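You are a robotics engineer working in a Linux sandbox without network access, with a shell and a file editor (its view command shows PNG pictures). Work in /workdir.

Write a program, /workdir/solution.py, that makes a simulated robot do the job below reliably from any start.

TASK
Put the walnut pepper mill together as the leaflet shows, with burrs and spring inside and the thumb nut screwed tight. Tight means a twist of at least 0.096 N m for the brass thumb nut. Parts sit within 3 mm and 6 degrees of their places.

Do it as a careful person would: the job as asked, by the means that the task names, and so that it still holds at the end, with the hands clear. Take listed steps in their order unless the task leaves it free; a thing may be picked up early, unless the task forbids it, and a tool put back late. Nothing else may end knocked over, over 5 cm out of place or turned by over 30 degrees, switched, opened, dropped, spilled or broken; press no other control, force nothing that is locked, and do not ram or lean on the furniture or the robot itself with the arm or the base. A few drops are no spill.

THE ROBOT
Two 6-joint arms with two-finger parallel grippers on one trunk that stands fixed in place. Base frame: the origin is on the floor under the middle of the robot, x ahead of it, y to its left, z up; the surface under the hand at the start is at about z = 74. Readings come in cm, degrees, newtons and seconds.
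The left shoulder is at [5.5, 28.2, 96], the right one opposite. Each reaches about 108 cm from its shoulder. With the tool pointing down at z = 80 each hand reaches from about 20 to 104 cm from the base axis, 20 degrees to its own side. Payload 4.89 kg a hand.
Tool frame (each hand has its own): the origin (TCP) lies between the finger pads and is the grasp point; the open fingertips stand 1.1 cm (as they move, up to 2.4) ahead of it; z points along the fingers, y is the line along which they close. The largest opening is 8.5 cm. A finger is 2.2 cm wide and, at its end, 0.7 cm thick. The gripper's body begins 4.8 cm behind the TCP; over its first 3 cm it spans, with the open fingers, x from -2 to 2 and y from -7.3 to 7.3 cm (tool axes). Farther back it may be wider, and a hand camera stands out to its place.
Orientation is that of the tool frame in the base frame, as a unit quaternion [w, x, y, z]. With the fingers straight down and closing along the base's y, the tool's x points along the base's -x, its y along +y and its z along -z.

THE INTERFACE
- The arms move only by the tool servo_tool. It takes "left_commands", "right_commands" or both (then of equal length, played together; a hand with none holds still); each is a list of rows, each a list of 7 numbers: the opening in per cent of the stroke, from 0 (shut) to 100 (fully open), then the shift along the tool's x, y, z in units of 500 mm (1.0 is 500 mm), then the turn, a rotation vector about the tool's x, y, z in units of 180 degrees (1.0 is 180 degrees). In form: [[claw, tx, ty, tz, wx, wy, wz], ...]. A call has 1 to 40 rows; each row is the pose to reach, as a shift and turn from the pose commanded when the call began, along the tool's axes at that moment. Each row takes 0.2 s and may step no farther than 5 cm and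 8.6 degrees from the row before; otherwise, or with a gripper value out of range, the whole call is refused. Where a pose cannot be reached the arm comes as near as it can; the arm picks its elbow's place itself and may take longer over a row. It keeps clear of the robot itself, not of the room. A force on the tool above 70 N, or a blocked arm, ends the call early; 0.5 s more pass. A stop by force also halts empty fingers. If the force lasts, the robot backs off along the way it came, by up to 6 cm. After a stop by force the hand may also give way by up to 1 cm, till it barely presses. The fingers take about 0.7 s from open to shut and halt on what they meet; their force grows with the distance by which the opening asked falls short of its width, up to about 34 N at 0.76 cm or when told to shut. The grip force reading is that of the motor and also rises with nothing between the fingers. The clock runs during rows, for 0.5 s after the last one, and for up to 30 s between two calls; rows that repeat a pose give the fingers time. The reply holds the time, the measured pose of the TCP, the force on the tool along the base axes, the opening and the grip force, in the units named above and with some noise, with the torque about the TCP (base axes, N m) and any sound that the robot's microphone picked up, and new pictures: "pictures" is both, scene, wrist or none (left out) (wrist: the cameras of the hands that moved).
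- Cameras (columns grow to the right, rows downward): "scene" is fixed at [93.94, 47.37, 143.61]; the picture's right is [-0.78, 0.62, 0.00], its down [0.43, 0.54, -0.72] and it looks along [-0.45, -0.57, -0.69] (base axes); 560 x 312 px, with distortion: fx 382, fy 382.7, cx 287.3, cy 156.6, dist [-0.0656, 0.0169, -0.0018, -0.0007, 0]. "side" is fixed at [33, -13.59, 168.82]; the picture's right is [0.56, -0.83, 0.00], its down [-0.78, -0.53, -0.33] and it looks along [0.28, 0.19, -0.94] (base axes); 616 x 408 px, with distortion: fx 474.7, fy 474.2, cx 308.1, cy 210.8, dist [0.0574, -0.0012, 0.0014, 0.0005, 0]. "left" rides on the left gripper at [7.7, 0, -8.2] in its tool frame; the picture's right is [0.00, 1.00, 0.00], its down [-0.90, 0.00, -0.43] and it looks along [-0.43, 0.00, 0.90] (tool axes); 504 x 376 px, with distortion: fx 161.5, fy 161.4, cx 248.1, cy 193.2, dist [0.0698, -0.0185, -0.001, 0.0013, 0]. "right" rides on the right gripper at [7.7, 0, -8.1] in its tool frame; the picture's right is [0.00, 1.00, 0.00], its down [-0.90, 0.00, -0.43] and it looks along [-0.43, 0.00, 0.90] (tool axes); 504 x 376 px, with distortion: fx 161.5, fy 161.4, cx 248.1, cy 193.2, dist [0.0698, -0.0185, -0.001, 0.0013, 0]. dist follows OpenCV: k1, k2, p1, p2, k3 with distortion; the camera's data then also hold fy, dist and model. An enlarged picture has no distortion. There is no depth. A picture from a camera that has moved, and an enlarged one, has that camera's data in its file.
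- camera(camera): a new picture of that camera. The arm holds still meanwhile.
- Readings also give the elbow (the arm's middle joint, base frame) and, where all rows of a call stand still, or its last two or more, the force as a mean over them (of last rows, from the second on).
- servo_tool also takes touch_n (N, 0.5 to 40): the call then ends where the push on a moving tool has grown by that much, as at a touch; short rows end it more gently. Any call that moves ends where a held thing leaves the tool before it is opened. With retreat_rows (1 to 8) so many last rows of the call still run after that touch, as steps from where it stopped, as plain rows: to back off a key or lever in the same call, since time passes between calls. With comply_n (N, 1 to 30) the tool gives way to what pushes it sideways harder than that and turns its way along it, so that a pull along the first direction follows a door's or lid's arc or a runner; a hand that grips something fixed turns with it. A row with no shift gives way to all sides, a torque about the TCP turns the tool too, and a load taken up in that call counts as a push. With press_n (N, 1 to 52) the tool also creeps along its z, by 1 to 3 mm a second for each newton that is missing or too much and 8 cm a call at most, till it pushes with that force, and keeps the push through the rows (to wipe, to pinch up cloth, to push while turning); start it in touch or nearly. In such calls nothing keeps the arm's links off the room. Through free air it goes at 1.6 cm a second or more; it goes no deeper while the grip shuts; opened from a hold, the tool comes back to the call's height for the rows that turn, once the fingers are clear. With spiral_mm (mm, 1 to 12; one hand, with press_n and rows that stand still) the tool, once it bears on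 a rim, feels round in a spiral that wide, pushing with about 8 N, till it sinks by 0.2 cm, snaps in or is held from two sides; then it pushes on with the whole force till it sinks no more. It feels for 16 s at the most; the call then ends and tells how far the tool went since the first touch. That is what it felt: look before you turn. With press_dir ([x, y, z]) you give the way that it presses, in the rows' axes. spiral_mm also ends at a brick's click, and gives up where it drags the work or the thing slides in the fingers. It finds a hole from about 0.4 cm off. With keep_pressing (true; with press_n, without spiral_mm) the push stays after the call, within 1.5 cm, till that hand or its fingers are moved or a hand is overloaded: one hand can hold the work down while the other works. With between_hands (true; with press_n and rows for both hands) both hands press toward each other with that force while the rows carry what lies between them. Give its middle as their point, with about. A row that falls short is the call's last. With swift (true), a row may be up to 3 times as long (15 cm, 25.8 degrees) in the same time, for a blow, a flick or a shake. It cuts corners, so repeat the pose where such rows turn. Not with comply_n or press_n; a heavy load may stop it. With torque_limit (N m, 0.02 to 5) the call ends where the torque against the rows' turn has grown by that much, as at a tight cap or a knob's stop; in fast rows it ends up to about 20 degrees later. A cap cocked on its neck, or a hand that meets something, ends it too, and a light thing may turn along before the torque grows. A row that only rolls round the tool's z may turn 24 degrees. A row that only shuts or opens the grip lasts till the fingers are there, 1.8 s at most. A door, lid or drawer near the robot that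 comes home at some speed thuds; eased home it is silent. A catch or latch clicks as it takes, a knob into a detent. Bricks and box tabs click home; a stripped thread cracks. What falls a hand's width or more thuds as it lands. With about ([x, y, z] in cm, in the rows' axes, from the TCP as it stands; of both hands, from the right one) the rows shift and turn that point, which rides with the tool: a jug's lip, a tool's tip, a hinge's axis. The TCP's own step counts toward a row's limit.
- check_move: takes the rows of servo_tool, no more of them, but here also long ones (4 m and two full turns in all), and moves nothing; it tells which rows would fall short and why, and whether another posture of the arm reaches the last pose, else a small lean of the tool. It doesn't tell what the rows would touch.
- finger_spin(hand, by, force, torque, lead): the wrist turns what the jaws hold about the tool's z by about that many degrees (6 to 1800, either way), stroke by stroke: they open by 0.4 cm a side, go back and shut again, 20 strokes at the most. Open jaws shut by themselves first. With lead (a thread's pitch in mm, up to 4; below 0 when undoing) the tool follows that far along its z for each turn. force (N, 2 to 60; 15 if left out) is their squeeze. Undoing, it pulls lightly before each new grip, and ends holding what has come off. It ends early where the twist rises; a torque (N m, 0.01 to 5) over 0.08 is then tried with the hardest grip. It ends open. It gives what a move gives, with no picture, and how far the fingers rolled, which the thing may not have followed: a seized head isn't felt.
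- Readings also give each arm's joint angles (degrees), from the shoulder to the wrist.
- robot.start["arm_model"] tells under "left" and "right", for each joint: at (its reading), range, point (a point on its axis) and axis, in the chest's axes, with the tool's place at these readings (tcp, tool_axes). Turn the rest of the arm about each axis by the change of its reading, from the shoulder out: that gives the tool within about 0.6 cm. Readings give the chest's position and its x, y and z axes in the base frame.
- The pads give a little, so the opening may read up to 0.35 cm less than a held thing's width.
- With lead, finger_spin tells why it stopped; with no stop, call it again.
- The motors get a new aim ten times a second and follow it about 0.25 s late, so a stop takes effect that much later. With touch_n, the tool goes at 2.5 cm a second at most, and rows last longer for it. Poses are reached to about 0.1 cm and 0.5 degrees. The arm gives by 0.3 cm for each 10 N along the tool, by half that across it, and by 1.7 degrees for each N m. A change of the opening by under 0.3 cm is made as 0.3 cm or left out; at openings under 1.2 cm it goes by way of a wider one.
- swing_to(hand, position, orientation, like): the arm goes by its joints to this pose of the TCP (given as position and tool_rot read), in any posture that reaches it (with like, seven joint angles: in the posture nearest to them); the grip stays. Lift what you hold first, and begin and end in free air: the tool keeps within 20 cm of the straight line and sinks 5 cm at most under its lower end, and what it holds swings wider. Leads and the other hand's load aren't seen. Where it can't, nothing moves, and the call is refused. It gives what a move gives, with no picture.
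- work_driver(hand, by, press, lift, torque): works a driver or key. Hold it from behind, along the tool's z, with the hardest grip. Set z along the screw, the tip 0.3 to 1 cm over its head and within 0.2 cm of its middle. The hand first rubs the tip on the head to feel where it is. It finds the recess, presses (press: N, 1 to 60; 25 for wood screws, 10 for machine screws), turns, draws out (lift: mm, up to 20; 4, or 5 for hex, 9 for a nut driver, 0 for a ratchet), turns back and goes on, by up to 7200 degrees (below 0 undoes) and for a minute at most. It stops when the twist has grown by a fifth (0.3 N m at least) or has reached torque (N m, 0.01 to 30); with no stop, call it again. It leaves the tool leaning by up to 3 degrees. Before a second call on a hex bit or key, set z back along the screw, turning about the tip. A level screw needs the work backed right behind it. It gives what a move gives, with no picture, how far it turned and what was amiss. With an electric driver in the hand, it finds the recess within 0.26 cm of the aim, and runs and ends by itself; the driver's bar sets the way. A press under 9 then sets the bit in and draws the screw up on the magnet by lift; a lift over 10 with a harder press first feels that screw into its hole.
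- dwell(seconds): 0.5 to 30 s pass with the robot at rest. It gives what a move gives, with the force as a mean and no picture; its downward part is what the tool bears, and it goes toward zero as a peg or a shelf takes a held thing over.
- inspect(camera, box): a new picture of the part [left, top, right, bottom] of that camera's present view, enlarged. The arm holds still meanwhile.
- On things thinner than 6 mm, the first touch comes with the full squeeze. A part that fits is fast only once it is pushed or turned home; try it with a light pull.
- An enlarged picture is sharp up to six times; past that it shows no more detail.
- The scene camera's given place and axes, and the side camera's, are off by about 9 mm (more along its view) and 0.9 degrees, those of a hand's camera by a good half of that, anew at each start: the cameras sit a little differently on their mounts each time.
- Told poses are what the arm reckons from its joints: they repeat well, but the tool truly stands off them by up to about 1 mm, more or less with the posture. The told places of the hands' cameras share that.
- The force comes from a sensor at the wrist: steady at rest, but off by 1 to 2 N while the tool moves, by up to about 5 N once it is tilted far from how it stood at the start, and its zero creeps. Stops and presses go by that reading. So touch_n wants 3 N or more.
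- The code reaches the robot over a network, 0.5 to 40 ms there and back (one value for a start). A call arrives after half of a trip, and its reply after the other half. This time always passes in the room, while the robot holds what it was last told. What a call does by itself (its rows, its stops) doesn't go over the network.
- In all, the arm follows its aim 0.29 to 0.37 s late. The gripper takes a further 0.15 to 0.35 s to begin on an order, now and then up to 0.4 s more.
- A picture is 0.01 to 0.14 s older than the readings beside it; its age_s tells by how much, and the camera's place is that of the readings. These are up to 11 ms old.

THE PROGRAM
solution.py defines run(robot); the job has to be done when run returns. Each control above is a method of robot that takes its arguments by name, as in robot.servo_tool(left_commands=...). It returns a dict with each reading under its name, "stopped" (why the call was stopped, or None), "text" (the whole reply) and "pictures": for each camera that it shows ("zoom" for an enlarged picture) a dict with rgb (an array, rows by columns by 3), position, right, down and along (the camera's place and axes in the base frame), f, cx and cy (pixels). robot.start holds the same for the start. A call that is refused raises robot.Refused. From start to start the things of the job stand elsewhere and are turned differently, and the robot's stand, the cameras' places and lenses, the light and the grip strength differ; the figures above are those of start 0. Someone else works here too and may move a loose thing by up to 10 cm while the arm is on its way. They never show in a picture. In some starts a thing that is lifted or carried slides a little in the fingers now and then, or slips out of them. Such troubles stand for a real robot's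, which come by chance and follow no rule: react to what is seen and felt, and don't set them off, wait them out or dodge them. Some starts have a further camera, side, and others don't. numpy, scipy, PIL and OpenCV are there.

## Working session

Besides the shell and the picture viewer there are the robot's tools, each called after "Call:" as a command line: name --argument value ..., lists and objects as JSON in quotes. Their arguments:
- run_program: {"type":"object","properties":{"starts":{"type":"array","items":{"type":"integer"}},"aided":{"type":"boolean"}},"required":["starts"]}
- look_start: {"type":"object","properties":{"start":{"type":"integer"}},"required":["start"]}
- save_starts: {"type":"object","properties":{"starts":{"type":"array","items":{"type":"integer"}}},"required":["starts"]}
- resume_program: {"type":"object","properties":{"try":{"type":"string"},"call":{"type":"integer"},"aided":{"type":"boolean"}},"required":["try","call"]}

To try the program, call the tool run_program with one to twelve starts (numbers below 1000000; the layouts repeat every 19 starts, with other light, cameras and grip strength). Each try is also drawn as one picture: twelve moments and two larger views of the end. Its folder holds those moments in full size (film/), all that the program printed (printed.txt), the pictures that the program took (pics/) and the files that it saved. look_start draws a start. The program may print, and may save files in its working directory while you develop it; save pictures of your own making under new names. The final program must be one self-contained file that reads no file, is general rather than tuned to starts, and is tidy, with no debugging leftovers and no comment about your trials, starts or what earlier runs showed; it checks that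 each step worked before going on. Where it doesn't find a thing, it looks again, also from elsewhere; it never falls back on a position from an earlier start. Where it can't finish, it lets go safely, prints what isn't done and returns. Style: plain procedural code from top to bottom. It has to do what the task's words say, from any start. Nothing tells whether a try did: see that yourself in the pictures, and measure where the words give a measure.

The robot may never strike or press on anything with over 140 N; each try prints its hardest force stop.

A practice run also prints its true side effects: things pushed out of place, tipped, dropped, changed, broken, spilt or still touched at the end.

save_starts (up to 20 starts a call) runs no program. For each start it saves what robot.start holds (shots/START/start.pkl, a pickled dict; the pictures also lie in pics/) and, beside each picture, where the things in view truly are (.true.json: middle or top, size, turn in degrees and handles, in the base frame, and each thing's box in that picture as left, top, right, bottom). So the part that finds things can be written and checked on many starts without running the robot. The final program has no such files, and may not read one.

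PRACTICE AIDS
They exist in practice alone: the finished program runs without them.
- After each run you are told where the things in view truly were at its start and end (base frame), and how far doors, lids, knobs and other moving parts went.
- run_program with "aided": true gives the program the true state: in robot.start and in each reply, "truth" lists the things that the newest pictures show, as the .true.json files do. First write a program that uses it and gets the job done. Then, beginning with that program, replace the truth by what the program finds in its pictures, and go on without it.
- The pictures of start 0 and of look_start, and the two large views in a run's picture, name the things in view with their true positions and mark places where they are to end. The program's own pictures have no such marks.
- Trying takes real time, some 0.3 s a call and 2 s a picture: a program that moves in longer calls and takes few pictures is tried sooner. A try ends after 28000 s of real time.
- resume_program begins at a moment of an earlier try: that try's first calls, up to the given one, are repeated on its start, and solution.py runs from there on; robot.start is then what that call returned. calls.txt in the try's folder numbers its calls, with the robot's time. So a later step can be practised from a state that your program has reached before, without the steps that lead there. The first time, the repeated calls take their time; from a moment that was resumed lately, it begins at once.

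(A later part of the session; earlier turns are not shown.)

```bash
cd /workdir/dev; cat p4_look.py p5_survey.py
```

```text
# ---------------------------------------------------------------- looking through a hand's camera

def snap(cell, hand, box):
    """An enlarged picture of a box in the hand camera's view, as a view in the base frame."""
    arm = cell["arms"][hand]
    picture = control(cell, "inspect", camera=hand, box=[int(round(edge)) for edge in box])["pictures"]["zoom"]
    told = camera_of(picture)
    if "mount" not in arm:
        arm["mount"] = arm["lens"] = inverse(arm["pose"]) @ told
    arm["pose"] = told @ inverse(arm["mount"])
    boxes = [box for each in cell["arms"].values() for box in gripper_boxes(each["pose"], each["width"])[:-1]]
    return make_view(picture["rgb"], arm["pose"] @ arm["lens"], picture["f"], picture["cx"], picture["cy"],
                     [(inverse(pose), half) for pose, half, _ in boxes])


def look(cell, hand, points, margin=0.6):
    """The sharpest view that takes in these points."""
    arm = cell["arms"][hand]
    size = arm["size"]
    local = place(inverse(arm["pose"] @ arm.get("lens", arm["mount"])), points)
    flat = local[:, :2] / np.maximum(local[:, 2:], 1)
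    square = np.minimum((flat ** 2).sum(1, keepdims=True), 2.5)
    pixels = arm["centre"] + arm["f"] * flat * (1 + arm["dist"][0] * square + arm["dist"][1] * square ** 2)
    half = np.ptp(pixels, axis=0) / 2 + margin * arm["f"] / max(local[:, 2].mean(), 5)
    half = size * np.clip((half / size).max(), 1 / 12, 1 / 2)
    middle = np.clip((pixels.min(0) + pixels.max(0)) / 2, half, size - half)
    return snap(cell, hand, np.r_[middle - half, middle + half])


def seen_from(view, base):
    """The same view, told in another frame."""
    return dict(view, pose=inverse(base) @ view["pose"], blocks=[(to_box @ base, half) for to_box, half in view["blocks"]])


def calibrate(cell, hand):
    """Find how the camera really sits on the hand, from its view of the open finger pads."""
    arm = cell["arms"][hand]
    set_jaws(cell, hand, STROKE)
    corner = np.tile(arm["centre"], 2)
    views = [snap(cell, hand, corner + np.array([left, 12, left + 110, 94]) * arm["f"] / 161.5) for left in (-128, 18)]
    pairs = [(PADS, dict(seen_from(view, arm["pose"]), blocks=())) for view in views]
    loose = [0.5] * 3 + [2] * 3
    pose, share = settle(pairs, [PADS_IN_TOOL], lattice([1.5] * 3, 0.12), 0.12, loose)
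    if share > 0.55:
        arm["lens"] = PADS_IN_TOOL @ inverse(refine(pairs, pose, loose)) @ arm["lens"]
    return share > 0.55


def spins(pose, angles):
    return [pose @ frame(rot=turn([0, 0, spin])) for spin in angles]


def find_in_hand(cell, hand):
    """Measure how the load lies between the fingers."""
    arm = cell["arms"][hand]
    name, held = arm["load"]
    model = MODELS[name]
    view = seen_from(look(cell, hand, place(arm["pose"] @ held, model["skin"]), 0.9), arm["pose"])
    pivot = place(held, (LOWEST[name] + 0.5) * UP)
    starts = [turned(pose, [0, tip, 0], pivot) for tip in (0, -8, 8)
              for pose in spins(held, (0, -12, 12) if name in KEYED else (0,))]
    loose = [0.3, 0.15, 0.3, 2, 4, 4]
    near = settle([(model, view)], [held], lattice([0.25, 0.15, 0.25], 0.05), 0.05, loose)
    wide = settle([(model, view)], starts, lattice([1.0, 0.2, 1.0], 0.07), 0.07, loose)
    pose, share = wide if wide[1] > near[1] + 0.08 else near
    if share < 0.3:
        raise Trouble("the %s is not to be seen between the fingers" % name)
    arm["load"] = name, pose
    return pose


def mill_name(cell):
    return STAGES[len(cell["done"])]


def put_mill(cell, foot):
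    for name in ("foot", *cell["done"]):
        cell["parts"][name] = foot @ frame(SEAT[name] * UP)


def on_shaft(cell, name):
    if name == "foot" or name not in cell["parts"]:
        return False
    x, y, z = place(inverse(cell["parts"]["foot"]), cell["parts"][name][:3, 3])
    return np.hypot(x, y) < 0.8 and z > 1


def lose(cell, name, last_seen):
    """Note that a part has to be looked for again."""
    cell["missing"][name] = np.array(last_seen)
    return Trouble("the %s is not where it should be" % name)


def views_of_mill(cell, hand, tool, spread, points):
    """Two views from either side of the shaft, with the hand kept as it is in the given pose."""
    arm = cell["arms"][hand]
    eye = (tool @ arm["lens"])[:3, 3]
    tip = place(cell["parts"]["foot"], SHAFT_TOP * UP)
    ahead, side = unit(tool[:3, 0] * [1, 1, 0]), unit(tool[:3, 1] * [1, 1, 0])
    forward = -0.28 if tool[2, 0] > 0.25 else 0.28
    things = obstacles(cell, hand)
    views = []
    for sign in (1, -1):
        for scale in (1, 0.6, 0.3):
            offset = scale * (eye[2] - tip[2]) * (forward * ahead + sign * spread * side)
            stand = shifted(tool, (tip + offset - eye) * [1, 1, 0])
            if room_at(cell, hand, stand, arm["width"], things, True) > 0.4:
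                travel(cell, hand, stand)
                views.append(look(cell, hand, points, 1.0))
                if arm["load"]:
                    views[-1]["blocks"] += [(inverse(pose), half) for pose, half, _ in load_box(arm, arm["pose"])]
                break
    if not views:
        raise Trouble("there is no room to look at the mill")
    return views


def fit_mill(cell, views):
    """Measure the place and turn of the mill as far as it is built."""
    model = MODELS[mill_name(cell)]
    pose, share = settle([(model, view) for view in views], [cell["parts"]["foot"]], lattice([0.9, 0.9, 0.2], 0.07), 0.07,
                         [0.3, 0.3, 0.2, 0.2, 0.2, 2])
    if share < 0.3:
        raise lose(cell, "foot", cell["parts"]["foot"][:3, 3])
    shaft = make_model(model["solids"][2:4], 0.1, model["solids"][:2] + model["solids"][4:])
    pairs = [(shaft, view) for view in views]
    loose = [0.08, 0.08, 0.03, 0.1, 0.1, 6]
    turns = (0,) if cell["done"] else np.arange(0, 90, 10)
    fits = [refine(pairs, start, loose, (3, 2, 2, 1.5, 1.5)) for start in spins(pose, turns)]
    pose = refine(pairs, max(fits, key=lambda fit: np.divide(*support(pairs, fit))), loose, (2, 1.5, 1.5))
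    put_mill(cell, pose)
    return pose


def find_on_shaft(cell, hand, name):
    """Look from both sides for a part on the shaft; gives its height over its seat, or None if it isn't there."""
    foot, arm = cell["parts"]["foot"], cell["arms"][hand]
    model = make_model(raised(SOLIDS[name], SEAT[name]), around=MODELS[mill_name(cell)]["solids"])
    points = place(foot, np.r_[model["skin"], model["skin"] + 2 * UP])
    pairs = [(model, view) for view in views_of_mill(cell, hand, arm["aim"], 0.5, points)]
    sagging = turned(foot, 8 * foot[:3, 1], place(foot, [2.0, 0, SEAT[name]]))
    starts, loose = [foot] + [sagging] * (name == "crank"), [0.15, 0.15, 0.2, 2, 2, 5]
    travel_left = max(SHAFT_TOP - SEAT[name], 1) / 2
    near = settle(pairs, starts, lattice([0.25, 0.25, 0.15], 0.07), 0.07, loose)
    wide = settle(pairs, starts, lattice([0.25, 0.25, travel_left], 0.07) + travel_left * UP, 0.07, loose)
    pose, share = wide if wide[1] > near[1] + 0.1 else near
    if share < 0.3:
        return None
    cell["parts"][name] = pose @ frame(SEAT[name] * UP)
    return cell["parts"][name][2, 3] - foot[2, 3] - SEAT[name]


# ---------------------------------------------------------------- finding the board and the parts

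TABLE, BOARD_BEVEL = 74.0, 0.25
BOARD_MODEL = make_model([(body([(1, -BOARD[2]), (1, -BOARD_BEVEL)], oblong(*BOARD[:2], (BOARD_CORNER,) * 2)), None)], 0.5)
SURVEY_HEIGHT, SURVEY_HALF, SURVEY_GRAIN = 40.0, 22.0, 0.05
STATIONS = ((-6, 16), (-6, -16), (-1, 0), (-22, 18), (-22, -18), (-6, 36), (-6, -36))


def find_board(cell):
    """Look down with both hands from well above the table and fit the board's outline."""
    for ahead in (62, 72, 52):
        views = []
        for hand, arm in cell["arms"].items():
            move(cell, hand, lifted(arm["aim"], TABLE + 36))
            move(cell, hand, frame([ahead, 22 * arm["side"], TABLE + 36], tool_rot(180)))
        for hand, arm in cell["arms"].items():
            views.append(snap(cell, hand, [0, 0, *arm["size"]]))
        middle = frame([ahead + 3, 0, TABLE + BOARD[2]])
        pose, share = settle([(BOARD_MODEL, view) for view in views], spins(middle, range(-12, 13, 3)),
                             lattice([18, 24, 1.5], 0.7), 0.7, [2, 2, 2, 0.01, 0.01, 3])
        if share > 0.35:
            cell["board"] = frame(pose[:3, 3], turn([0, 0, heading_of(pose[:3, 0])]))
            return
    raise Trouble("the board is not to be seen")


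def overview(cell, hand, middle):
    """A sharp view straight down on a square of the table, pieced together from enlarged pictures."""
    arm, top = cell["arms"][hand], cell["board"][2, 3]
    park(cell, OTHER[hand])
    travel(cell, hand, frame([middle[0] + 3.5, middle[1], top + SURVEY_HEIGHT - 8], tool_rot(180)), STROKE)
    eye, middle = (arm["pose"] @ arm["lens"])[:3, 3], np.r_[middle[:2], top]
    count, f = int(2 * SURVEY_HALF / SURVEY_GRAIN), (eye[2] - top) / SURVEY_GRAIN
    down = dict(pose=frame(eye, tool_rot(90)), f=f, centre=count / 2 + (eye - middle)[1::-1] / SURVEY_GRAIN)
    floor = eye + (eye[2] - top) * ray(down, np.dstack(np.meshgrid(np.arange(count), np.arange(count))))
    colours, weights = np.zeros((count, count, 3)), np.zeros((count, count))
    half = SURVEY_HALF * np.array([1 / 3, 1 / 2, 0])
    for x, y in ((x, y) for x in (-2, 0, 2) for y in (-1, 1)):
        tile = look(cell, hand, middle + half * ([x, y, 0] + CORNERS), 1.5)
        pixels = project(tile, floor)[0]
        inside = np.minimum(pixels, np.array(tile["rgb"].shape[1::-1]) - 1 - pixels).min(2)
        weight = np.clip(inside / 40, 0, 1) ** 2
        colours += weight[..., None] * sample(tile["rgb"], pixels)
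        weights += weight
    view = make_view(colours / np.maximum(weights, 1e-9)[..., None], down["pose"], f, *down["centre"], tile["blocks"])
    return tidy_overview(cell, dict(view, floor_points=floor), weights > 0)


def tidy_overview(cell, view, covered):
    """Note the board's grey, and drop the edges that the board's rim and the view's own border make."""
    floor = view["floor_points"]
    board = view["image"][on_board(cell, floor, -1) & covered]
    rim = on_board(cell, floor, 0.25) & ~on_board(cell, floor, -0.25)
    keep = cv2.erode(np.uint8(covered), np.ones((9, 9))) * np.where(rim, 0.01, 1)
    return dict(view, tensor=np.float32(view["tensor"] * keep[..., None]),
                grey=np.percentile(board, 40, axis=0) if len(board) > 5000 else np.full(3, 170.0))


def busyness(cell, view, radius):
    """How much a view from above has, within a radius of each place, of sharp edges in several directions."""
    xx, xy, yy = np.moveaxis(view["tensor"], 2, 0)
    weight = (xx + yy) / (xx + yy + (4 * view["floor"]) ** 2) ** 2
    xx, xy, yy = (cv2.GaussianBlur(np.float32(part * weight), (0, 0), radius / SURVEY_GRAIN) for part in (xx, xy, yy))
    before_leaflet = place(inverse(cell["board"]), view["floor_points"])[..., 0] < BOARD[0] + 2
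    return np.float32(((xx + yy) / 2 - np.hypot((xx - yy) / 2, xy)) * radius * before_leaflet)


def ways_to_lie(cell, name, spot, step):
    """Lists of rotations for a part that stands, lies toppled, is upside down or leans on the board's edge."""
    headings = np.arange(0, 360, step)
    if name == "crank":
        ways = [[turn([0, 0, heading]) @ turn(tip) for heading in headings]
                for tip in ([0, 0, 0], [90, 0, 0], [-90, 0, 0], [0, 163, 0])]
    else:
        period = 360 if name in STAGES[-2:] else 90 if name in STAGES else 180 if name == "cone" else 1
        spun = [turn([0, 0, heading]) for heading in headings if heading < period]
        toppled = [turn(level(heading) * tilt) for heading in headings for tilt in TOPPLED.get(name, ())]
        ways = [spun, toppled, [rot @ turn([180, 0, 0]) for rot in spun if name not in (*STAGES, "spring")]]
    for outward in (cell["board"][:3, :3] @ level(heading) for heading in range(0, 360, 90)):
        if spot is not None and MODELS[name]["half"][0] > 1.5 and on_board(cell, spot - 3 * outward) \
                and not on_board(cell, spot + 1.5 * outward):
            ways.append([turn(np.cross(UP, outward) * (27 if name == "ring" else 18)) @ rot for rot in ways[0]])
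    return [way for way in ways if way]


def slid_to(eye, points, heights):
    """Points moved along their lines of sight to these heights."""
    return eye + (points - eye) * ((heights - eye[2]) / (points[..., 2] - eye[2]))[..., None]


def colour_match(name, view, pose):
    """From 0 to 1: how well the picture has a part's colours at a pose, taking the board as grey."""
    core = MODELS[name]["core"]
    colours = sample(view["image"], project(view, place(pose, core))[0][None]) / view["grey"]
    hue, tint, light = cv2.cvtColor(np.float32(colours), cv2.COLOR_RGB2HSV)[0].T
    walnut = (hue > 6) & (hue < 27) & (tint > 0.2) | (light < 0.3)
    brass, glare = (hue > 29) & (hue < 66) & (tint > 0.45), (light > 1.1) & (tint < 0.5)
    plain, knob = tint < 0.3, (core[:, 0] > 4) & (core[:, 2] > 0.7)
    if name == "crank":
        return min((brass | glare)[~knob].mean() / 0.55, walnut[knob].mean() / 0.55, 1)
    right = dict(cone=plain & (light > 0.7), ring=plain & (light < 0.75) | (light < 0.35), spring=plain,
                 barrel=walnut, disc=brass | glare, head=walnut, nut=brass).get(name, plain | walnut)
    return min(right.mean() / 0.55, 1)


def likely_places(cell, name, view, busy):
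    """Where a part's middle may be, from a scan of all busy places of a view from above."""
    model, eye, step = MODELS[name], view["pose"][:3, 3], 0.2
    reach = int(min(model["half"].max(), 2.5) / SURVEY_GRAIN)
    floor = view["floor_points"][::4, ::4][cv2.dilate(np.uint8(busy), np.ones((reach, reach)))[::4, ::4] > 0]
    zones = np.floor((floor[:, :2] - eye[:2]) / 15 + 0.5) @ [1, 10]
    found = []
    for rot in sum(ways_to_lie(cell, name, None, 15 if model["size"] > 6.5 else 30), []):
        rise = ((model["middle"] - model["skin"]) @ rot[2]).max()
        middles = slid_to(eye, floor, cell["board"][2, 3] + rise)
        middles = slid_to(eye, middles, ground(cell, middles, 0.5) + rise)
        for zone in np.unique(zones):
            group = middles[zones == zone]
            pose = frame(group.mean(0) - rot @ model["middle"], rot)
            borne, total = scan([(model, view)], pose, group - group.mean(0), step, 60)
            for _ in range(2):
                best = borne.argmax()
                colour = colour_match(name, view, shifted(pose, group[best] - group.mean(0)))
                found.append((borne[best] * (0.3 + 0.7 * colour) - 0.15 * total, group[best]))
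                borne[np.abs(group - group[best]).max(1) < 2] = 0
    places = []
    for worth, middle in sorted(found, key=lambda pair: -pair[0]):
        if worth > 0 and len(places) < 4 and all(np.linalg.norm(middle - other) > 2.5 for other in places):
            places.append(middle)
    return places


def looseness(cell, name, pose):
    """How far a resting part's pose may be off along and about x, y and z."""
    skin = place(pose, MODELS[name]["skin"])
    by_edge = on_board(cell, skin, 0.3).any() and not on_board(cell, place(pose, MODELS[name]["middle"]), -0.5)
    standing = angle(pose[:3, 2], UP) < 5 and not by_edge
    return [0.3, 0.3, 0.015, 0.3, 0.3, 4] if standing else [0.3, 0.3, 0.08, 4, 4, 4]


def hole_is_missing(name, views, pose):
    """Whether a view that should look into the nut's thread shows no dark hole there."""
    for view in views:
        if name == "nut" and angle(-pose[:3, 2], view["pose"][:3, 3] - pose[:3, 3]) < 45:
            hole, face = (sample(view["image"], project(view, place(pose, [r * level(a) for a in range(0, 360, 20)]))[0][None])
                          for r in (0.2, 0.7))
            if np.percentile(hole.sum(2), 30) > 0.6 * np.median(face.sum(2)):
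                return True
    return False


def fit_resting(cell, name, views, middle, reach):
    """Try every way in which a part may lie about a point; gives the pose that the views bear out best."""
    model, eye = MODELS[name], views[-1]["pose"][:3, 3]
    pairs, fits = [(model, view) for view in views], []
    for way in ways_to_lie(cell, name, middle, 9):
        spot = middle
        for _ in range(2):
            pose = at_rest(cell, name, frame(spot - way[0] @ model["middle"], way[0]))
            spot = slid_to(eye, spot, place(pose, model["middle"])[2])
        poses = [frame(spot - rot @ model["middle"], rot) for rot in way]
        pose = settle(pairs, poses, lattice([reach, reach, 0], 0.1), 0.1, looseness(cell, name, poses[0]), 3)[0]
        borne, total = support(pairs, pose)
        fits.append(((borne - 0.4 * total) / total ** 0.5 - hole_is_missing(name, views, pose), pose))
    return max(fits, key=lambda fit: fit[0])[1]


def guesses(cell, view, names):
    """(worth, name, pose, view) for each fit of a part that a view from above bears out."""
    found = []
    for name in names:
        busy = busyness(cell, view, 0.6 if MODELS[name]["half"][1] < 2 else 1.6)
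        for middle in likely_places(cell, name, view, busy > 0.015):
            pose = fit_resting(cell, name, [view], middle, max(0.7, 0.2 * MODELS[name]["size"]))
            borne, total = support([(MODELS[name], view)], pose)
            borne *= 0.3 + 0.7 * colour_match(name, view, pose)
            borne *= min(sample(busy, project(view, place(pose, MODELS[name]["core"]))[0][None]).max() / 0.03, 1)
            in_front = place(inverse(cell["board"]), place(pose, MODELS[name]["middle"]))[0] < BOARD[0] + 1
            if borne > 0.33 * total and in_front:
                found.append((borne - 0.25 * total, name, pose, view))
    return found


def covered_by(view, name, pose):
    """The coarse cells of a view that a part covers."""
    return set(map(tuple, np.int32(project(view, place(pose, MODELS[name]["core"]))[0] * SURVEY_GRAIN / 0.5)))


def sort_out(found):
    """One pose for each part, the best borne out first, such that no two claim the same place."""
    parts = {}
    for _, name, pose, view in sorted(found, key=lambda guess: -guess[0]):
        if name not in parts:
            covered = covered_by(view, name, pose)
            if all(len(covered & covered_by(view, *other)) < 0.45 * len(covered) for other in parts.items()):
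                parts[name] = pose
    return parts


def survey(cell):
    """Look the table over and place all loose parts anew, from one station after another till none is missing."""
    mill = mill_name(cell)
    in_hand = [arm["load"][0] for arm in cell["arms"].values() if arm["load"]]
    names = [mill] + [name for name in ORDER if name not in in_hand + cell["done"] and not on_shaft(cell, name)]
    stations = list(place(cell["board"], [[x, y, 0] for x, y in STATIONS]))
    stations[2:2] = [spot for spot in cell["missing"].values() if spot is not None][:1]
    found = []
    for count, middle in enumerate(stations):
        hand = HANDS[int(middle[1] < cell["board"][1, 3])]
        try:
            found += guesses(cell, overview(cell, OTHER[hand] if cell["arms"][hand]["load"] else hand, middle), names)
        except Trouble as trouble:
            print(trouble)
        doubts = [sum(name == other and np.linalg.norm(pose[:3, 3] - spot) < 1.5 for other, spot in cell["mistakes"])
                  for _, name, pose, _ in found]
        last = count == len(stations) - 1
        parts = sort_out([(guess[0] / (1 + doubt), *guess[1:]) for guess, doubt in zip(found, doubts) if last or doubt < 2])
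        parts = {"foot" if name == mill else name: pose for name, pose in parts.items()}
        if count > 0 and all(name in parts for name in cell["missing"]):
            break
    if "foot" not in cell["missing"]:
        parts.pop("foot", None)
    cell["parts"].update(parts)
    if "foot" in parts:
        put_mill(cell, parts["foot"])
    cell["missing"] = {name: spot for name, spot in cell["missing"].items() if name not in parts}


def teeth_showing(views, pose):
    """Whether the ring's top has the light tips of its teeth: 1 if so, -1 if not, 0 if the views don't show it."""
    bearings = np.radians(np.arange(360))
    circle, ripples = np.c_[np.cos(bearings), np.sin(bearings), np.zeros(360)], []
    for view in views:
        eye, tips = place(inverse(pose), view["pose"][:3, 3]), 1.11 * circle + 1.66 * UP
        sight = tips[:, None] + unit(eye - tips)[:, None] * np.linspace(0.15, 4, 25)[:, None]
        clear = ~solid_at(MODELS["ring"], sight).any(1) & ~blocked(view, place(pose, tips))
        for radius in np.arange(1.02, 1.21, 0.03) if clear.mean() > 0.3 and eye[2] > 4 else ():
            light = sample(view["image"], project(view, place(pose, radius * circle + 1.65 * UP))[0][None])[0].sum(1) + 1
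            ripple = light / np.convolve(np.r_[light[-10:], light, light[:9]], np.ones(20) / 20, "valid") - 1
            ripples.append(2 * abs((ripple * np.exp(18j * bearings))[clear].mean()))
    return np.sign(max(ripples) - 0.1) if ripples else 0


def ring_way_up(cell, views, pose, expected):
    """The ring's outline is the same at both ends: choose the end by its teeth, or else as expected."""
    ends = [pose, pose @ frame(1.8 * UP, turn([180, 0, 0]))]
    trusted = cell["ring_flips"] < 2
    pose = max(ends, key=lambda end: 2 * trusted * teeth_showing(views, end) + 0.5 * end[:3, 2] @ expected[:3, 2])
    cell["ring_flips"] += pose[2, 2] < -0.5 < expected[2, 2]
    return pose
```

```bash
cd /workdir/dev; cat p6_handle.py
```

```text
# ---------------------------------------------------------------- choosing a grip

def grip_on(name, spin, lean, height, limits):
    """A part's pose in the tool frame when it is held near the fingertips at that height on its axis.

    limits are (direction, distance) pairs in the part's frame: how far the pads may reach from the gripped point.
    """
    rot = tool_rot(spin, lean)
    corners = np.array([[x * (1.1 - PAD_CORNER), 0, fingertip(WIDTH[name]) - PAD_CORNER] for x in (-1, 1)])
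    point = corners.mean(0) - [0.3 * np.sign(lean) * (abs(lean) < 35), 0, 0.6]
    for direction, distance in limits * 6:
        way = (direction @ rot) * [1, 0, 1]
        over = ((corners - point) @ way).max() + PAD_CORNER * np.linalg.norm(way) - distance
        point = point + max(over, 0) * way / max(way @ way, 0.1)
    return inverse(frame(height * UP - rot @ point, rot))


def upright_grip(name, spin, lean, extra=0.0):
    return grip_on(name, spin, lean, LOWEST[name] + extra + 0.5, [(-UP, 0.5)])


def back_off(tool, distance):
    """A pose on the way in to a grip: as nearly above it as the open fingers allow."""
    return shifted(tool, distance * unit(UP - tool[2, 1] * tool[:3, 1]))


def strain(arm, tool):
    """How awkward a pose is for an arm, from 0 to about 1."""
    stance = posture(arm, tool)
    return 0.5 * (stance["roll"] / 166) ** 4 + 5 * max(stance["stretch"] - 0.85, 0) + \
        max(-tool[1, 3] * arm["side"], 0) / 60


def rate(cell, hand, tool, width, things):
    """The worth of a pose that is reached from above: its room, less its strain; None where it won't do."""
    room = room_at(cell, hand, tool, width, things)
    for height in (3, 7, 11, 15):
        if room > 0.15:
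            room = min(room, room_at(cell, hand, back_off(tool, height), width, things))
    return min(room, 1.2) - 0.4 * strain(cell["arms"][hand], tool) if room > 0.15 else None


def pick_ratings(cell, hand, name, grips):
    """(worth, grip, opening) for each grip with which a loose part can be taken."""
    points, weights = obstacles(cell, hand, [name], False)
    own = place(cell["parts"][name], MODELS[name]["skin"])
    things = np.concatenate([points, own]), np.r_[weights, np.full(len(own), 4.0)]
    for held in grips:
        tool = cell["parts"][name] @ inverse(held)
        for play, cost in ((1.6, 0), (0.9, 0.3)) if tool[2, 2] < -0.3 else ():
            worth = rate(cell, hand, tool, WIDTH[name] + play, things)
            if worth is not None:
                yield worth - cost, held, WIDTH[name] + play


def seat_ratings(cell, hand, name, held, turns):
    """{turn on the shaft: worth} for each turn with which a held part can be brought to its seat."""
    things = obstacles(cell, hand, [name, "foot", *cell["done"]], False)
    seat = cell["parts"]["foot"] @ frame((SEAT[name] + 0.3) * UP)
    if name == "crank" and cell["crank_headings"]:
        turns = [spin for spin in turns
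                 if np.abs(wrap(heading_of(seat[:3, 0]) + spin - np.array(cell["crank_headings"]))).min() < 45]
    rated = {spin: rate(cell, hand, pose @ inverse(held), WIDTH[name] + 1.2, things)
             for spin, pose in zip(turns, spins(seat, turns))}
    return {spin: worth for spin, worth in rated.items() if worth is not None}


def plan_mount(cell, name, hands=HANDS):
    """The best (hand, grip, opening) that takes a part from where it lies straight to its seat, or None."""
    plans = []
    for hand in hands if angle(cell["parts"][name][:3, 2], UP) < 40 else ():
        for rank, lean in enumerate(LEANS[name]):
            seats = seat_ratings(cell, hand, name, upright_grip(name, 0, lean), range(0, 360, 15))
            for extra in (0, 0.3) if name == "crank" or angle(cell["parts"][name][:3, 2], UP) > 8 else (0,):
                for spin in range(0, 360, 15):
                    fitting = [worth for turned_by, worth in seats.items()
                               if name not in KEYED or (turned_by - spin) % 90 == 0]
                    grips = [upright_grip(name, spin, lean, extra)] if fitting else []
                    plans += [(worth + max(fitting) - 0.5 * rank - extra, hand, held, opening)
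                              for worth, held, opening in pick_ratings(cell, hand, name, grips)]
    return max(plans, key=lambda plan: plan[0])[1:] if plans else None


def shifting_grips(cell, name):
    """Grips with which a part can be set down upright, or on its side if it is upside down."""
    part = cell["parts"][name]
    tilt = angle(part[:3, 2], UP)
    if tilt < 40:
        grips = [upright_grip(name, spin, lean, extra) for spin in range(0, 360, 15) for lean in (0, 25, -25, 45)
                 for extra in ((0, 0.3) if tilt > 8 or name == "crank" else (0,))]
        knob = frame([-4.9, 0, 0])
        return grips + [upright_grip(name, spin, lean, 0.9) @ knob for spin in range(0, 360, 15) for lean in (0, 25, -25)
                        if name == "crank"]
    down, waist = -part[2, :3], WAIST[name]
    middle = place(part, waist * UP)
    floor = (down, middle[2] - ground(cell, middle) - 0.2)
    if tilt < 125:
        return [grip_on(name, heading_of(down) + spin, lean, waist, [floor, (-UP, waist - 0.15)])
                for spin in (-15, 0, 15, 165, 180, 195) for lean in (-45, -35, 35, 45, 55)]
    return [grip_on(name, spin, lean, waist, [floor, (-np.sign(lean) * level(spin), WIDTH[name] / 2 - 0.15)])
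            for spin in range(0, 360, 15) for lean in (-135, 135)]


def plan_shift(cell, name, hands=HANDS):
    """The best (hand, grip, opening) for moving a part to a better place, or None."""
    plans = [(worth - 0.5 * (np.linalg.norm(held[:2, 3]) > 4.5 and name == "crank"), hand, held, opening)
             for hand in hands for worth, held, opening in pick_ratings(cell, hand, name, shifting_grips(cell, name))]
    return max(plans, key=lambda plan: plan[0])[1:] if plans else None


def free_spots(cell, name, near):
    """Places on the board with room all round, a little way from where a part was, the best first."""
    spots = place(cell["board"], lattice([8, 22, 0], 2) - [1, 0, 0])
    spots = spots[np.linalg.norm((spots - near)[:, :2], axis=1) > 4]
    room = np.full(len(spots), 7.0)
    for other, pose in cell["parts"].items():
        points = place(pose, MODELS[other]["skin"])
        gaps = np.linalg.norm(spots[:, None, :2] - points[:, :2], axis=2) - 0.4 * (points[:, 2] - spots[:, 2:])
        room = np.minimum(room, gaps.min(1) - MODELS[name]["half"][0] + 1)
    handy = np.abs(spots[:, 1]) + np.abs(spots[:, 0] - 62)
    return spots[np.argsort(0.04 * np.linalg.norm(spots - near, axis=1) + (0.2 if name == "foot" else 0.03) * handy - room)]


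def stand_off(tool, distance):
    return shifted(tool, -distance * unit(tool[:3, 2] * [1, 1, 0]) + 0.1 * distance * UP)


def plan_hold(cell, hand):
    """The best (worth, tool pose) for steadying the foot while the other hand turns the nut, or None."""
    foot = cell["parts"]["foot"]
    above = [frame(place(foot, height * UP), tool_rot(heading)) for height in (16.4, 21) for heading in range(0, 360, 45)]
    stances = [posture(cell["arms"][OTHER[hand]], tool) for tool in above]
    if stances.count(None) > 4:
        return None
    boxes = [box for tool in above for box in gripper_boxes(tool, 3)[10:]]
    column = points_on(boxes + link_boxes(next(filter(None, stances))["joints"]))
    things = obstacles(cell, hand, ["foot"], False)
    plans = []
    for spin in range(0, 360, 10):
        tool = foot @ inverse(upright_grip("foot", spin, 60))
        worth = rate(cell, hand, stand_off(tool, 8), STROKE, things)
        if worth is not None and min(room_at(cell, hand, stand_off(tool, d), STROKE, things) for d in (0, 3)) > 0.15:
            boxes = gripper_boxes(tool, STROKE)[11:12] + link_boxes(posture(cell["arms"][hand], tool)["joints"])
            apart = clearance(cell, boxes, (column, np.full(len(column), 0.5)))
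            if apart > 0.3:
                plans.append((worth + apart, tool))
    return max(plans, key=lambda plan: plan[0], default=None)


def crank_headings(cell):
    """The ways in which the crank may point so that a hand can still steady the mill for the nut."""
    headings = []
    for foot in spins(cell["parts"]["foot"], (0, 90, 180, 270)):
        built = dict(cell, parts={name: foot @ frame(SEAT[name] * UP) for name in ("foot", *ORDER[:-1])})
        if any(plan_hold(built, hand) for hand in HANDS):
            headings.append(heading_of(foot[:3, 0]))
    return headings
```

```bash
cd /workdir/dev; cat p7_work.py p8_main.py; cat dbg.py r6.py mkres.py
```

```text
# ---------------------------------------------------------------- taking and mounting

HOPS = [radius * level(heading) for radius in (0.15, 0.3) for heading in (0, 180, 120, 300, 240, 60)]


def check_load(cell, hand):
    arm = cell["arms"][hand]
    name = arm["load"][0]
    if abs(arm["width"] - WIDTH[name]) > 0.45:
        raise Trouble("the %s is not in the fingers as it should be" % name)


def measure_part(cell, name, views):
    """Measure a loose part in close views: in the first one, every way that it may lie is tried again."""
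    model, expected = MODELS[name], cell["parts"][name]
    pairs = [(model, view) for view in views]
    if len(views) == 1:
        pose = fit_resting(cell, name, views, place(expected, model["middle"]), 1.0)
    else:
        pose = settle(pairs, [expected], lattice([0.4, 0.4, 0], 0.06), 0.06, looseness(cell, name, expected))[0]
    if np.divide(*support(pairs[-1:], pose, 2.5)) < 0.35:
        cell["mistakes"].append((name, expected[:3, 3]))
        raise lose(cell, name, expected[:3, 3])
    if name == "ring" and len(views) > 1:
        pose = ring_way_up(cell, views, pose, expected)
    elif name == "ring" and pose[:3, 2] @ expected[:3, 2] < 0:
        pose = pose @ frame(1.8 * UP, turn([180, 0, 0]))
    cell["parts"][name] = at_rest(cell, name, pose)


def grasp(cell, name, plan, hands):
    """Close a hand on a part; plan chooses hand, grip and opening.  Gives the hand, or None if no plan holds."""
    views, held = [], None
    for height in (30, 3.5):
        chosen = plan(cell, name, hands)
        if chosen is None:
            return None
        hand, held, opening = chosen
        hands, arm, before = [hand], cell["arms"][hand], cell["parts"][name]
        park(cell, OTHER[hand])
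        tool = before @ inverse(held)
        travel(cell, hand, lifted(tool, safe_height(cell, hand, tool)) if height > 10 else back_off(tool, height), opening)
        if not on_shaft(cell, name):
            views.append(look(cell, hand, place(before, MODELS[name]["skin"]), 1.5 if height > 10 else 0.6))
            measure_part(cell, name, views)
    if angle(before[:3, 2], cell["parts"][name][:3, 2]) > 20:
        return None
    tool = cell["parts"][name] @ inverse(held)
    move(cell, hand, back_off(tool, 2.5), 1.0)
    if move(cell, hand, tool, 0.5, touch_n=6) and np.linalg.norm(arm["pose"][:3, 3] - tool[:3, 3]) > 0.3:
        raise Trouble("the fingers met something on their way to the %s" % name)
    set_jaws(cell, hand, 0)
    if abs(arm["width"] - WIDTH[name]) > 0.45:
        set_jaws(cell, hand, opening)
        raise lose(cell, name, before[:3, 3])
    arm["load"] = name, held
    del cell["parts"][name]
    return hand


def take(cell, name, plan, hands=HANDS):
    hand = grasp(cell, name, plan, hands)
    if hand:
        move(cell, hand, shifted(cell["arms"][hand]["aim"], 2.5 * UP), 0.8)
        check_load(cell, hand)
        find_in_hand(cell, hand)
    return hand


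def let_go(cell, hand, pose):
    """Open the fingers and lift the hand; the load is then taken to lie at that pose."""
    arm = cell["arms"][hand]
    name = arm["load"][0]
    set_jaws(cell, hand, WIDTH[name] + 1.2)
    arm["load"], cell["parts"][name] = None, pose
    rise(cell, hand)


def set_down(cell, hand):
    """Put the load down on a free spot of the board, as nearly upright as the grip allows."""
    arm = cell["arms"][hand]
    name, held = arm["load"]
    lean = np.degrees(np.arctan2(held[0, 2], -held[2, 2]))
    lean -= 90 * np.sign(lean) * (abs(lean) > 90)
    things = obstacles(cell, hand)
    places = []
    for rank, spot in enumerate(free_spots(cell, name, arm["pose"][:3, 3])[:40:4]):
        for heading in range(0, 360, 20):
            part = frame(rot=tool_rot(heading, lean)) @ held
            part = at_rest(cell, name, shifted(part, spot - place(part, MODELS[name]["middle"])))
            worth = rate(cell, hand, shifted(part @ inverse(held), 0.3 * UP), WIDTH[name] + 1.2, things)
            if worth is not None:
                places.append((worth - 0.15 * rank, part))
    if not places:
        raise Trouble("there is no room to put the %s down" % name)
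    part = max(places, key=lambda pair: pair[0])[1]
    tool = part @ inverse(held)
    travel(cell, hand, shifted(tool, 1.5 * UP))
    check_load(cell, hand)
    move(cell, hand, shifted(tool, -0.05 * UP), 0.1, touch_n=3.5)
    check_load(cell, hand)
    let_go(cell, hand, part)


def shift(cell, name):
    """Move a part to a handier place, or a quarter turn nearer to upright."""
    if plan_shift(cell, name) is None:
        raise Trouble("no hand can get at the %s" % name)
    hand = take(cell, name, plan_shift)
    if hand:
        set_down(cell, hand)


def steer(cell, hand, goal, within_cm=0.05):
    """Bring the tool to a pose as closely as the arm can, correcting by its readings."""
    arm = cell["arms"][hand]
    move(cell, hand, goal, 1.0)
    for _ in range(3):
        miss = goal[:3, 3] - arm["pose"][:3, 3]
        if np.hypot(*miss[:2]) < within_cm:
            break
        aim = shifted(arm["aim"], miss * [1, 1, 0])
        servo(cell, hand, [shifted(aim, 0.3 * UP), aim, aim])


def sight_seat(cell, hand):
    """Hover by the shaft and measure it and the load; returns the tool's pose with the load at the foot's origin."""
    arm = cell["arms"][hand]
    name, held = arm["load"]
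    seats = seat_ratings(cell, hand, name, held, range(0, 360, 90 if name in KEYED else 15))
    if not seats:
        raise Trouble("the %s can't be brought to its seat with this grip" % name)
    foot = cell["parts"]["foot"]
    if name == "crank" and "nut" in cell["parts"]:
        to_nut = place(inverse(foot), cell["parts"]["nut"][:3, 3])
        seats = {spin: worth - max(level(spin) @ to_nut, 0) * 100 / np.linalg.norm(to_nut) ** 3
                 for spin, worth in seats.items()}
    spin = frame(rot=turn([0, 0, max(seats, key=seats.get)]))
    tool = foot @ spin @ inverse(held)
    tool = lifted(tool, safe_height(cell, hand, tool))
    views = views_of_mill(cell, hand, tool, 0.4, place(foot, MODELS["foot"]["skin"]))
    check_load(cell, hand)
    found = fit_mill(cell, views)
    quarter = 90 * round(wrap(heading_of(foot[:3, 0]) - heading_of(found[:3, 0])) / 90)
    seat = frame(found[:3, 3], turn([0, 0, heading_of(found[:3, 0]) + quarter])) @ spin
    return seat @ inverse(find_in_hand(cell, hand)), seat


def lowest_release(cell, hand, tool, name):
    """How far down the shaft the hand can bring its load before it would touch the mill."""
    points = place(cell["parts"]["foot"], MODELS[mill_name(cell)]["edges"][:, :3])
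    width = cell["arms"][hand]["width"]
    for height in np.arange(SEAT[name], SHAFT_TOP, 0.05):
        boxes = gripper_boxes(shifted(tool, height * UP), width)
        if clearance(cell, boxes, (points, np.ones(len(points)))) > 0.1:
            return height
    return SHAFT_TOP


def thread(cell, hand, tool, seat, goal, slack):
    """Lower the load down the shaft to a height, by touch; where it catches, lift it a little and try close by."""
    arm = cell["arms"][hand]
    name = arm["load"][0]
    move(cell, hand, shifted(tool, (SHAFT_TOP + 1.5) * UP), 2.0)
    steer(cell, hand, shifted(tool, (SHAFT_TOP + 0.4) * UP))
    check_load(cell, hand)
    line = centred = shifted(arm["aim"], (tool[2, 3] - arm["aim"][2, 3]) * UP)
    for count, hop in enumerate(HOPS):
        for height, step in ((SHOULDER - 0.6, 0.1), (goal + 1.2, 0.5), (goal, 0.1)):
            if goal <= height < arm["aim"][2, 3] - tool[2, 3] and move(cell, hand, shifted(line, height * UP), step, touch_n=4):
                break
        check_load(cell, hand)
        reached = arm["pose"][2, 3] - tool[2, 3]
        if reached < goal + slack + 0.02 * count:
            return
        on_corners = name in KEYED and abs(reached - SHOULDER) < 0.35
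        line = turned(centred, (-1) ** count * 12 * (1 + count // 2 % 3) * UP, seat[:3, 3]) if on_corners else shifted(centred, hop)
        move(cell, hand, shifted(arm["aim"], 0.4 * UP), 0.2)
        move(cell, hand, shifted(line, (reached + 0.4) * UP))
    raise Trouble("the %s catches on the shaft" % name)


def confirm(cell, hand, name):
    """See that a part is on its seat, and count it as done."""
    height = find_on_shaft(cell, hand, name)
    if height is None:
        raise lose(cell, name, cell["parts"].pop(name)[:3, 3])
    if height > dict(spring=0.7, crank=0.6).get(name, 0.27):
        raise Trouble("the %s has not gone down to its seat" % name)
    cell["done"].append(name)
    put_mill(cell, cell["parts"]["foot"])


def mount(cell, hand):
    """Thread the load on the shaft and leave it on its seat."""
    name = cell["arms"][hand]["load"][0]
    tool, seat = sight_seat(cell, hand)
    release = lowest_release(cell, hand, tool, name)
    if release > SEAT[name] + 1.6:
        raise Trouble("the %s can't be brought down to its seat with this grip" % name)
    if name in KEYED:
        put_mill(cell, seat)
    thread(cell, hand, tool, seat, release, 0.2)
    let_go(cell, hand, seat @ frame(SEAT[name] * UP))
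    confirm(cell, hand, name)


# ---------------------------------------------------------------- the nut

def steady_mill(cell, hand):
    """Slide the open fingers round the foot and shut them."""
    arm, (_, tool) = cell["arms"][hand], plan_hold(cell, hand)
    park(cell, OTHER[hand])
    travel(cell, hand, stand_off(tool, 8), STROKE)
    arm["steadies"] = True
    if move(cell, hand, tool, 0.5, touch_n=6) and np.linalg.norm(arm["pose"][:3, 3] - tool[:3, 3]) > 0.3:
        raise lose(cell, "foot", cell["parts"]["foot"][:3, 3])
    set_jaws(cell, hand, WIDTH["foot"] + 0.6)
    set_jaws(cell, hand, 0)
    if abs(arm["width"] - WIDTH["foot"]) > 0.45:
        raise lose(cell, "foot", cell["parts"]["foot"][:3, 3])


def leave_mill(cell, hand):
    arm = cell["arms"][hand]
    set_jaws(cell, hand, STROKE)
    move(cell, hand, stand_off(arm["aim"], 8), 1.0)
    arm["steadies"] = False


def spin_nut(cell, hand, by):
    """Turn the nut stroke by stroke and roll the open hand back; tells whether the twist rose."""
    arm = cell["arms"][hand]
    reply = control(cell, "finger_spin", hand=hand, by=by, force=20, torque=1.9 * TIGHT, lead=PITCH_MM * np.sign(by))
    arm["aim"], roll = arm["pose"], reply[hand + "_joint angles"][6] * arm["side"]
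    set_jaws(cell, hand, WIDTH["nut"] + 1.0)
    servo(cell, hand, spins(arm["aim"], np.linspace(0, roll, 2 + int(abs(roll) / 8))))
    return bool(reply["stopped"])


def twist_felt(cell, hand):
    return np.mean([control(cell, "dwell", seconds=0.5)[hand + "_wrist_torque"][2] for _ in range(5)])


def prove_twist(cell, hand):
    """Turn the nut on in small steps with the hardest grip; gives the twist that it has stood."""
    arm = cell["arms"][hand]
    at_ease, twists = twist_felt(cell, hand), [0.0]
    set_jaws(cell, hand, 0)
    check_load(cell, hand)
    while len(twists) < 9 and twists[-1] < 1.8 * TIGHT:
        servo(cell, hand, spins(arm["aim"], (2, 2)))
        twists.append(twist_felt(cell, hand) - at_ease)
    set_jaws(cell, hand, WIDTH["nut"] + 1.0)
    return max(twists)


def screw_down(cell, hand):
    """Run the nut down its thread and tighten it; a nut that binds early is backed off and started again."""
    arm = cell["arms"][hand]
    for count in range(8):
        bound = spin_nut(cell, hand, 1080)
        height = (arm["pose"] @ arm["load"][1])[2, 3] - cell["parts"]["foot"][2, 3]
        if bound or count >= 2:
            if bound and height > SEAT["nut"] + 0.35 and count < 4:
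                spin_nut(cell, hand, -180)
                continue
            twist = prove_twist(cell, hand)
            if twist > 1.3 * TIGHT:
                print("the nut stands a twist of %.2f N m" % twist)
                return
    raise Trouble("the nut does not come tight")


def fasten(cell):
    """One hand steadies the foot while the other puts the nut on and screws it tight; tells whether that was done."""
    hands = [hand for hand in HANDS if plan_hold(cell, OTHER[hand])]
    if not hands:
        raise Trouble("no hand has room to steady the mill")
    if on_shaft(cell, "nut"):
        steady_mill(cell, OTHER[hands[0]])
        hand = grasp(cell, "nut", plan_mount, hands[:1])
        if hand is None:
            raise Trouble("no hand can get at the nut")
    else:
        if plan_mount(cell, "nut", hands) is None:
            return shift(cell, "nut")
        hand = take(cell, "nut", plan_mount, hands)
        if hand is None:
            return False
        steady_mill(cell, OTHER[hand])
        thread(cell, hand, *sight_seat(cell, hand), SEAT["nut"] + 0.1, 0.6)
    cell["arms"][hand]["screwing"] = True
    screw_down(cell, hand)
    let_go(cell, hand, cell["parts"]["foot"] @ frame(SEAT["nut"] * UP))
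    park(cell, hand)
    leave_mill(cell, OTHER[hand])
    park(cell, OTHER[hand])
    confirm(cell, hand, "nut")
    return True


# ---------------------------------------------------------------- the job

def free_hands(cell):
    """Lift both hands clear; a hand keeps only a load that it still has firmly and that is free."""
    for hand, arm in cell["arms"].items():
        if arm["load"]:
            name, held = arm["load"]
            if arm.pop("screwing", False) or arm["opening"] > 0 or arm["width"] < 0.8:
                set_jaws(cell, hand, WIDTH[name] + 1.2)
                arm["load"], cell["missing"][name] = None, (arm["pose"] @ held)[:3, 3]
        if not arm["steadies"]:
            rise(cell, hand)
    for hand, arm in cell["arms"].items():
        if arm["steadies"]:
            park(cell, OTHER[hand])
            leave_mill(cell, hand)
            rise(cell, hand)


def recover(cell, name):
    """After a mishap: free the hands, find out where things are, and put down what is still held."""
    free_hands(cell)
    spot = cell["missing"].get(name)
    if spot is not None and name != "foot" and "foot" not in cell["missing"] and name not in cell["parts"] \
            and np.linalg.norm((spot - cell["parts"]["foot"][:3, 3])[:2]) < 3:
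        hand = min(HANDS, key=lambda each: np.linalg.norm(cell["arms"][each]["pose"][:3, 3] - spot))
        park(cell, OTHER[hand])
        if find_on_shaft(cell, hand, name) is not None:
            del cell["missing"][name]
    if cell["missing"] or not on_shaft(cell, name):
        survey(cell)
    for hand, arm in cell["arms"].items():
        if arm["load"] and "foot" not in cell["missing"]:
            set_down(cell, hand)


def stands_well(cell):
    """Whether the foot stands flat, clear of the board's edge, and where both hands can work on it."""
    foot = cell["parts"]["foot"]
    flat = angle(foot[:3, 2], UP) < 4 and on_board(cell, foot[:3, 3], -2) == on_board(cell, foot[:3, 3], 2.5)
    return flat and len(crank_headings(cell)) >= 3


def advance(cell, name):
    """Take the next step with a part; tells whether the part is done."""
    if name in cell["missing"] or "foot" in cell["missing"]:
        raise Trouble("the %s has not been found" % (name if name in cell["missing"] else "mill"))
    if not cell["done"] and not stands_well(cell):
        return shift(cell, "foot")
    if name == "nut":
        return fasten(cell)
    if name == "crank":
        cell["crank_headings"] = crank_headings(cell)
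    if plan_mount(cell, name) is None:
        return shift(cell, name)
    hand = take(cell, name, plan_mount)
    if hand:
        mount(cell, hand)
    return bool(hand)


def put_on(cell, name):
    troubled = False
    for _ in range(14):
        try:
            if troubled:
                recover(cell, name)
            troubled = False
            if advance(cell, name):
                print("the %s is on" % name)
                return
        except Trouble as trouble:
            print(trouble)
            troubled = True
    raise Trouble("the %s could not be put on" % name)


def run(robot):
    cell = dict(robot=robot, arms={hand: make_arm(robot.start, hand) for hand in HANDS}, parts={}, done=[],
                missing=dict.fromkeys(SEAT), mistakes=[], ring_flips=0, crank_headings=[])
    try:
        for hand in HANDS:
            calibrate(cell, hand)
        find_board(cell)
        survey(cell)
        for name in ORDER:
            put_on(cell, name)
        for hand in HANDS:
            park(cell, hand)
        print("the mill is put together")
    except (Trouble, robot.Refused) as trouble:
        print(trouble)
        print("not done:", ", ".join(name for name in ORDER if name not in cell["done"]))
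# ---- development tail
import pickle, time, traceback
np.set_printoptions(precision=2, suppress=True, linewidth=160)
NAMES={'mill foot':'foot','white cone burr':'cone','grey ring burr':'ring','steel spring':'spring','walnut barrel':'barrel','brass bearing disc':'disc','walnut mill head':'head','brass crank':'crank','brass thumb nut':'nut','grey plastic board':'board'}
D=dict(truth={},n=0,t=0,log=open('log.txt','w'))
def log(*a): print('%.1f'%D['t'],*a,file=D['log'],flush=True)
def note(r):
    for t in r.get('truth',[]) or []:
        if t['name'] in NAMES: D['truth'][NAMES[t['name']]]=t
    D['t']=r.get('time',D['t'])
_control=control
def control(cell,name,**a):
    r=_control(cell,name,**a); note(r); D['calls']=D.get('calls',0)+1
    if name=='inspect': D['pic']=r['pictures']['zoom']
    else:
        h=a.get('hand') or ('left' if 'left_commands' in a else 'right')
        log('#%d'%D['calls'],name,h,len(a.get(h+'_commands',[])),{k:v for k,v in a.items() if 'commands' not in k},cell['arms'][h]['pose'][:3,3],'F',r[h+'_ft_force'],'T',r[h+'_wrist_torque'],'w',r[h+'_grip_width'],'j7',r[h+'_joint angles'][6],r['stopped'] or '',
            ' | '.join(l for l in r['text'].split('\n') if not l.startswith(('left_','right_','time:','chest'))))
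    return r
_snap=snap
def snap(cell,hand,box):
    v=_snap(cell,hand,box); D['n']+=1; v['id']=D['n']; p=D['pic']; a=cell['arms'][hand]
    if not D.get('nosave'): pickle.dump(dict(jpg=cv2.imencode('.png',p['rgb'])[1],pose=v['pose'],f=v['f'],c=v['centre'],blocks=v['blocks'],hand=hand,tool=a['pose'],lens=a['lens'],width=a['width'],load=a['load'],parts=dict(cell.get('parts',{})),done=list(cell.get('done',[])),board=cell.get('board'),truth=dict(D['truth'])),open('v%03d.pkl'%D['n'],'wb'))
    log('#%d'%D['calls'],'view',D['n'],hand,np.round(box))
    return v
_settle=settle
def settle(pairs,*a,**k):
    pose,q=_settle(pairs,*a,**k)
    if not D.get('quiet'):
        nm=[n for n,m in MODELS.items() if m is pairs[0][0]]
        log('   fit',nm,[v.get('id') for _,v in pairs],'%.2f'%q,pose[:3,3],'z',pose[:3,2],'yaw %.1f'%heading_of(pose[:3,0]))
        D.setdefault('fits',[]).append((nm[0] if nm else pairs[0][0]['solids'],[(v.get('id'),v['pose']) for _,v in pairs],pose,q)); pickle.dump(D['fits'],open('fits.pkl','wb'))
    return pose,q
def truth_pose(t):
    p=np.array(t['centre'],float); p[2]=t['foot_top_z'][0]
    if t['name']=='brass crank': p-=2.4*level(t['yaw'])
    return frame(p,turn([0,0,t['yaw']]))
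def true_survey(cell):
    b=D['truth']['board']; cell['board']=frame(b['centre'][:2]+[b['foot_top_z'][1]],turn([0,0,b['yaw']+90]))
    cell['parts']={n:truth_pose(t) for n,t in D['truth'].items() if n!='board'}
def checkpoint(cell,tag):
    pickle.dump(({k:v for k,v in cell.items() if k not in('robot','reply')},D['truth']),open('ck_%s_%d.pkl'%(tag,D['calls']),'wb')); log('checkpoint',tag,D['calls'])
def tr(*names): return ' '.join('%s %s %s tilt %s yaw %s;'%(n,D['truth'][n]['centre'],D['truth'][n]['foot_top_z'],D['truth'][n]['tilt'],D['truth'][n]['yaw']) for n in names)
def save_view(v,name,**more):
    pickle.dump(dict(jpg=cv2.imencode('.png',np.uint8(np.clip(v['rgb']+.5,0,255)))[1],pose=v['pose'],f=v['f'],c=v['centre'],blocks=v['blocks'],truth=dict(D['truth']),**more),open(name+'.pkl','wb'))
_print=print
def print(*a):
    log('PRINT',*a)
    if not (str(a[0]).startswith('the ') and str(a[0]).endswith(' is on')): _print('%.0f #%d'%(D['t'],D['calls']),*a)
_advance=advance
def advance(cell,name):
    checkpoint(cell,name); return _advance(cell,name)
_overview=overview
def overview(cell,hand,middle):
    D['nosave']=1
    try: v=_overview(cell,hand,middle)
    finally: D['nosave']=0
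    save_view(v,'mos_%d'%D['calls'],board=cell['board'],covered=np.packbits(v['rgb'].sum(2)>0),arms=cell['arms']); return v
_guesses=guesses
def guesses(*a):
    D['quiet']=1; g=_guesses(*a); D['quiet']=0
    log('guesses',' '.join('%s %.0f %s t%.0f;'%(n,w,np.round(place(p,MODELS[n]['middle']),1),angle(p[:3,2],UP)) for w,n,p,v in g)); return g
_fit_resting=fit_resting
def fit_resting(cell,name,views,*a):
    q=D.get('quiet'); D['quiet']=1; p=_fit_resting(cell,name,views,*a); D['quiet']=q
    if not q:
        s=np.divide(*support([(MODELS[name],v) for v in views],p))
        log('   rest',name,[v['id'] for v in views],'%.2f'%s,p[:3,3],'z',p[:3,2],'yaw %.1f'%heading_of(p[:3,0]))
        D.setdefault('fits',[]).append((name,[(v.get('id'),v['pose']) for v in views],p,s))
    return p
def wrapped(fn):
    def f(cell,*a):
        r=fn(cell,*a); log('==',fn.__name__,[x for x in a if isinstance(x,(str,float))],'->',r if np.ndim(r)==0 else ''); return r
    return f
for _n in ('find_on_shaft','lowest_release','shift','calibrate','prove_twist','spin_nut','stands_well'): globals()[_n]=wrapped(globals()[_n])
_teeth=teeth_showing
def teeth_showing(*a):
    r=_teeth(*a); log('teeth',r); return r
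import sys,glob,base64,zlib,subprocess
ck=glob.glob(f'/workdir/runs/{sys.argv[1]}*/ck_{sys.argv[2]}*.pkl')[0]
import pickle
cell,tr=pickle.load(open(ck,'rb')); cell.pop('reply',None)
open('ck_embed.py','w').write("import base64,zlib\ndef resumed(robot):\n    cell,t=pickle.loads(zlib.decompress(base64.b64decode(%r)))\n    D['truth']=t; D['calls']=%s; cell['robot']=robot; note(robot.start); return cell\n"%(base64.b64encode(zlib.compress(pickle.dumps((cell,tr)))),ck.split('_')[-1][:-4]))
subprocess.run('./mk.sh p[0-9]_*.py dbg.py ck_embed.py '+sys.argv[3],shell=True); print(ck)
```

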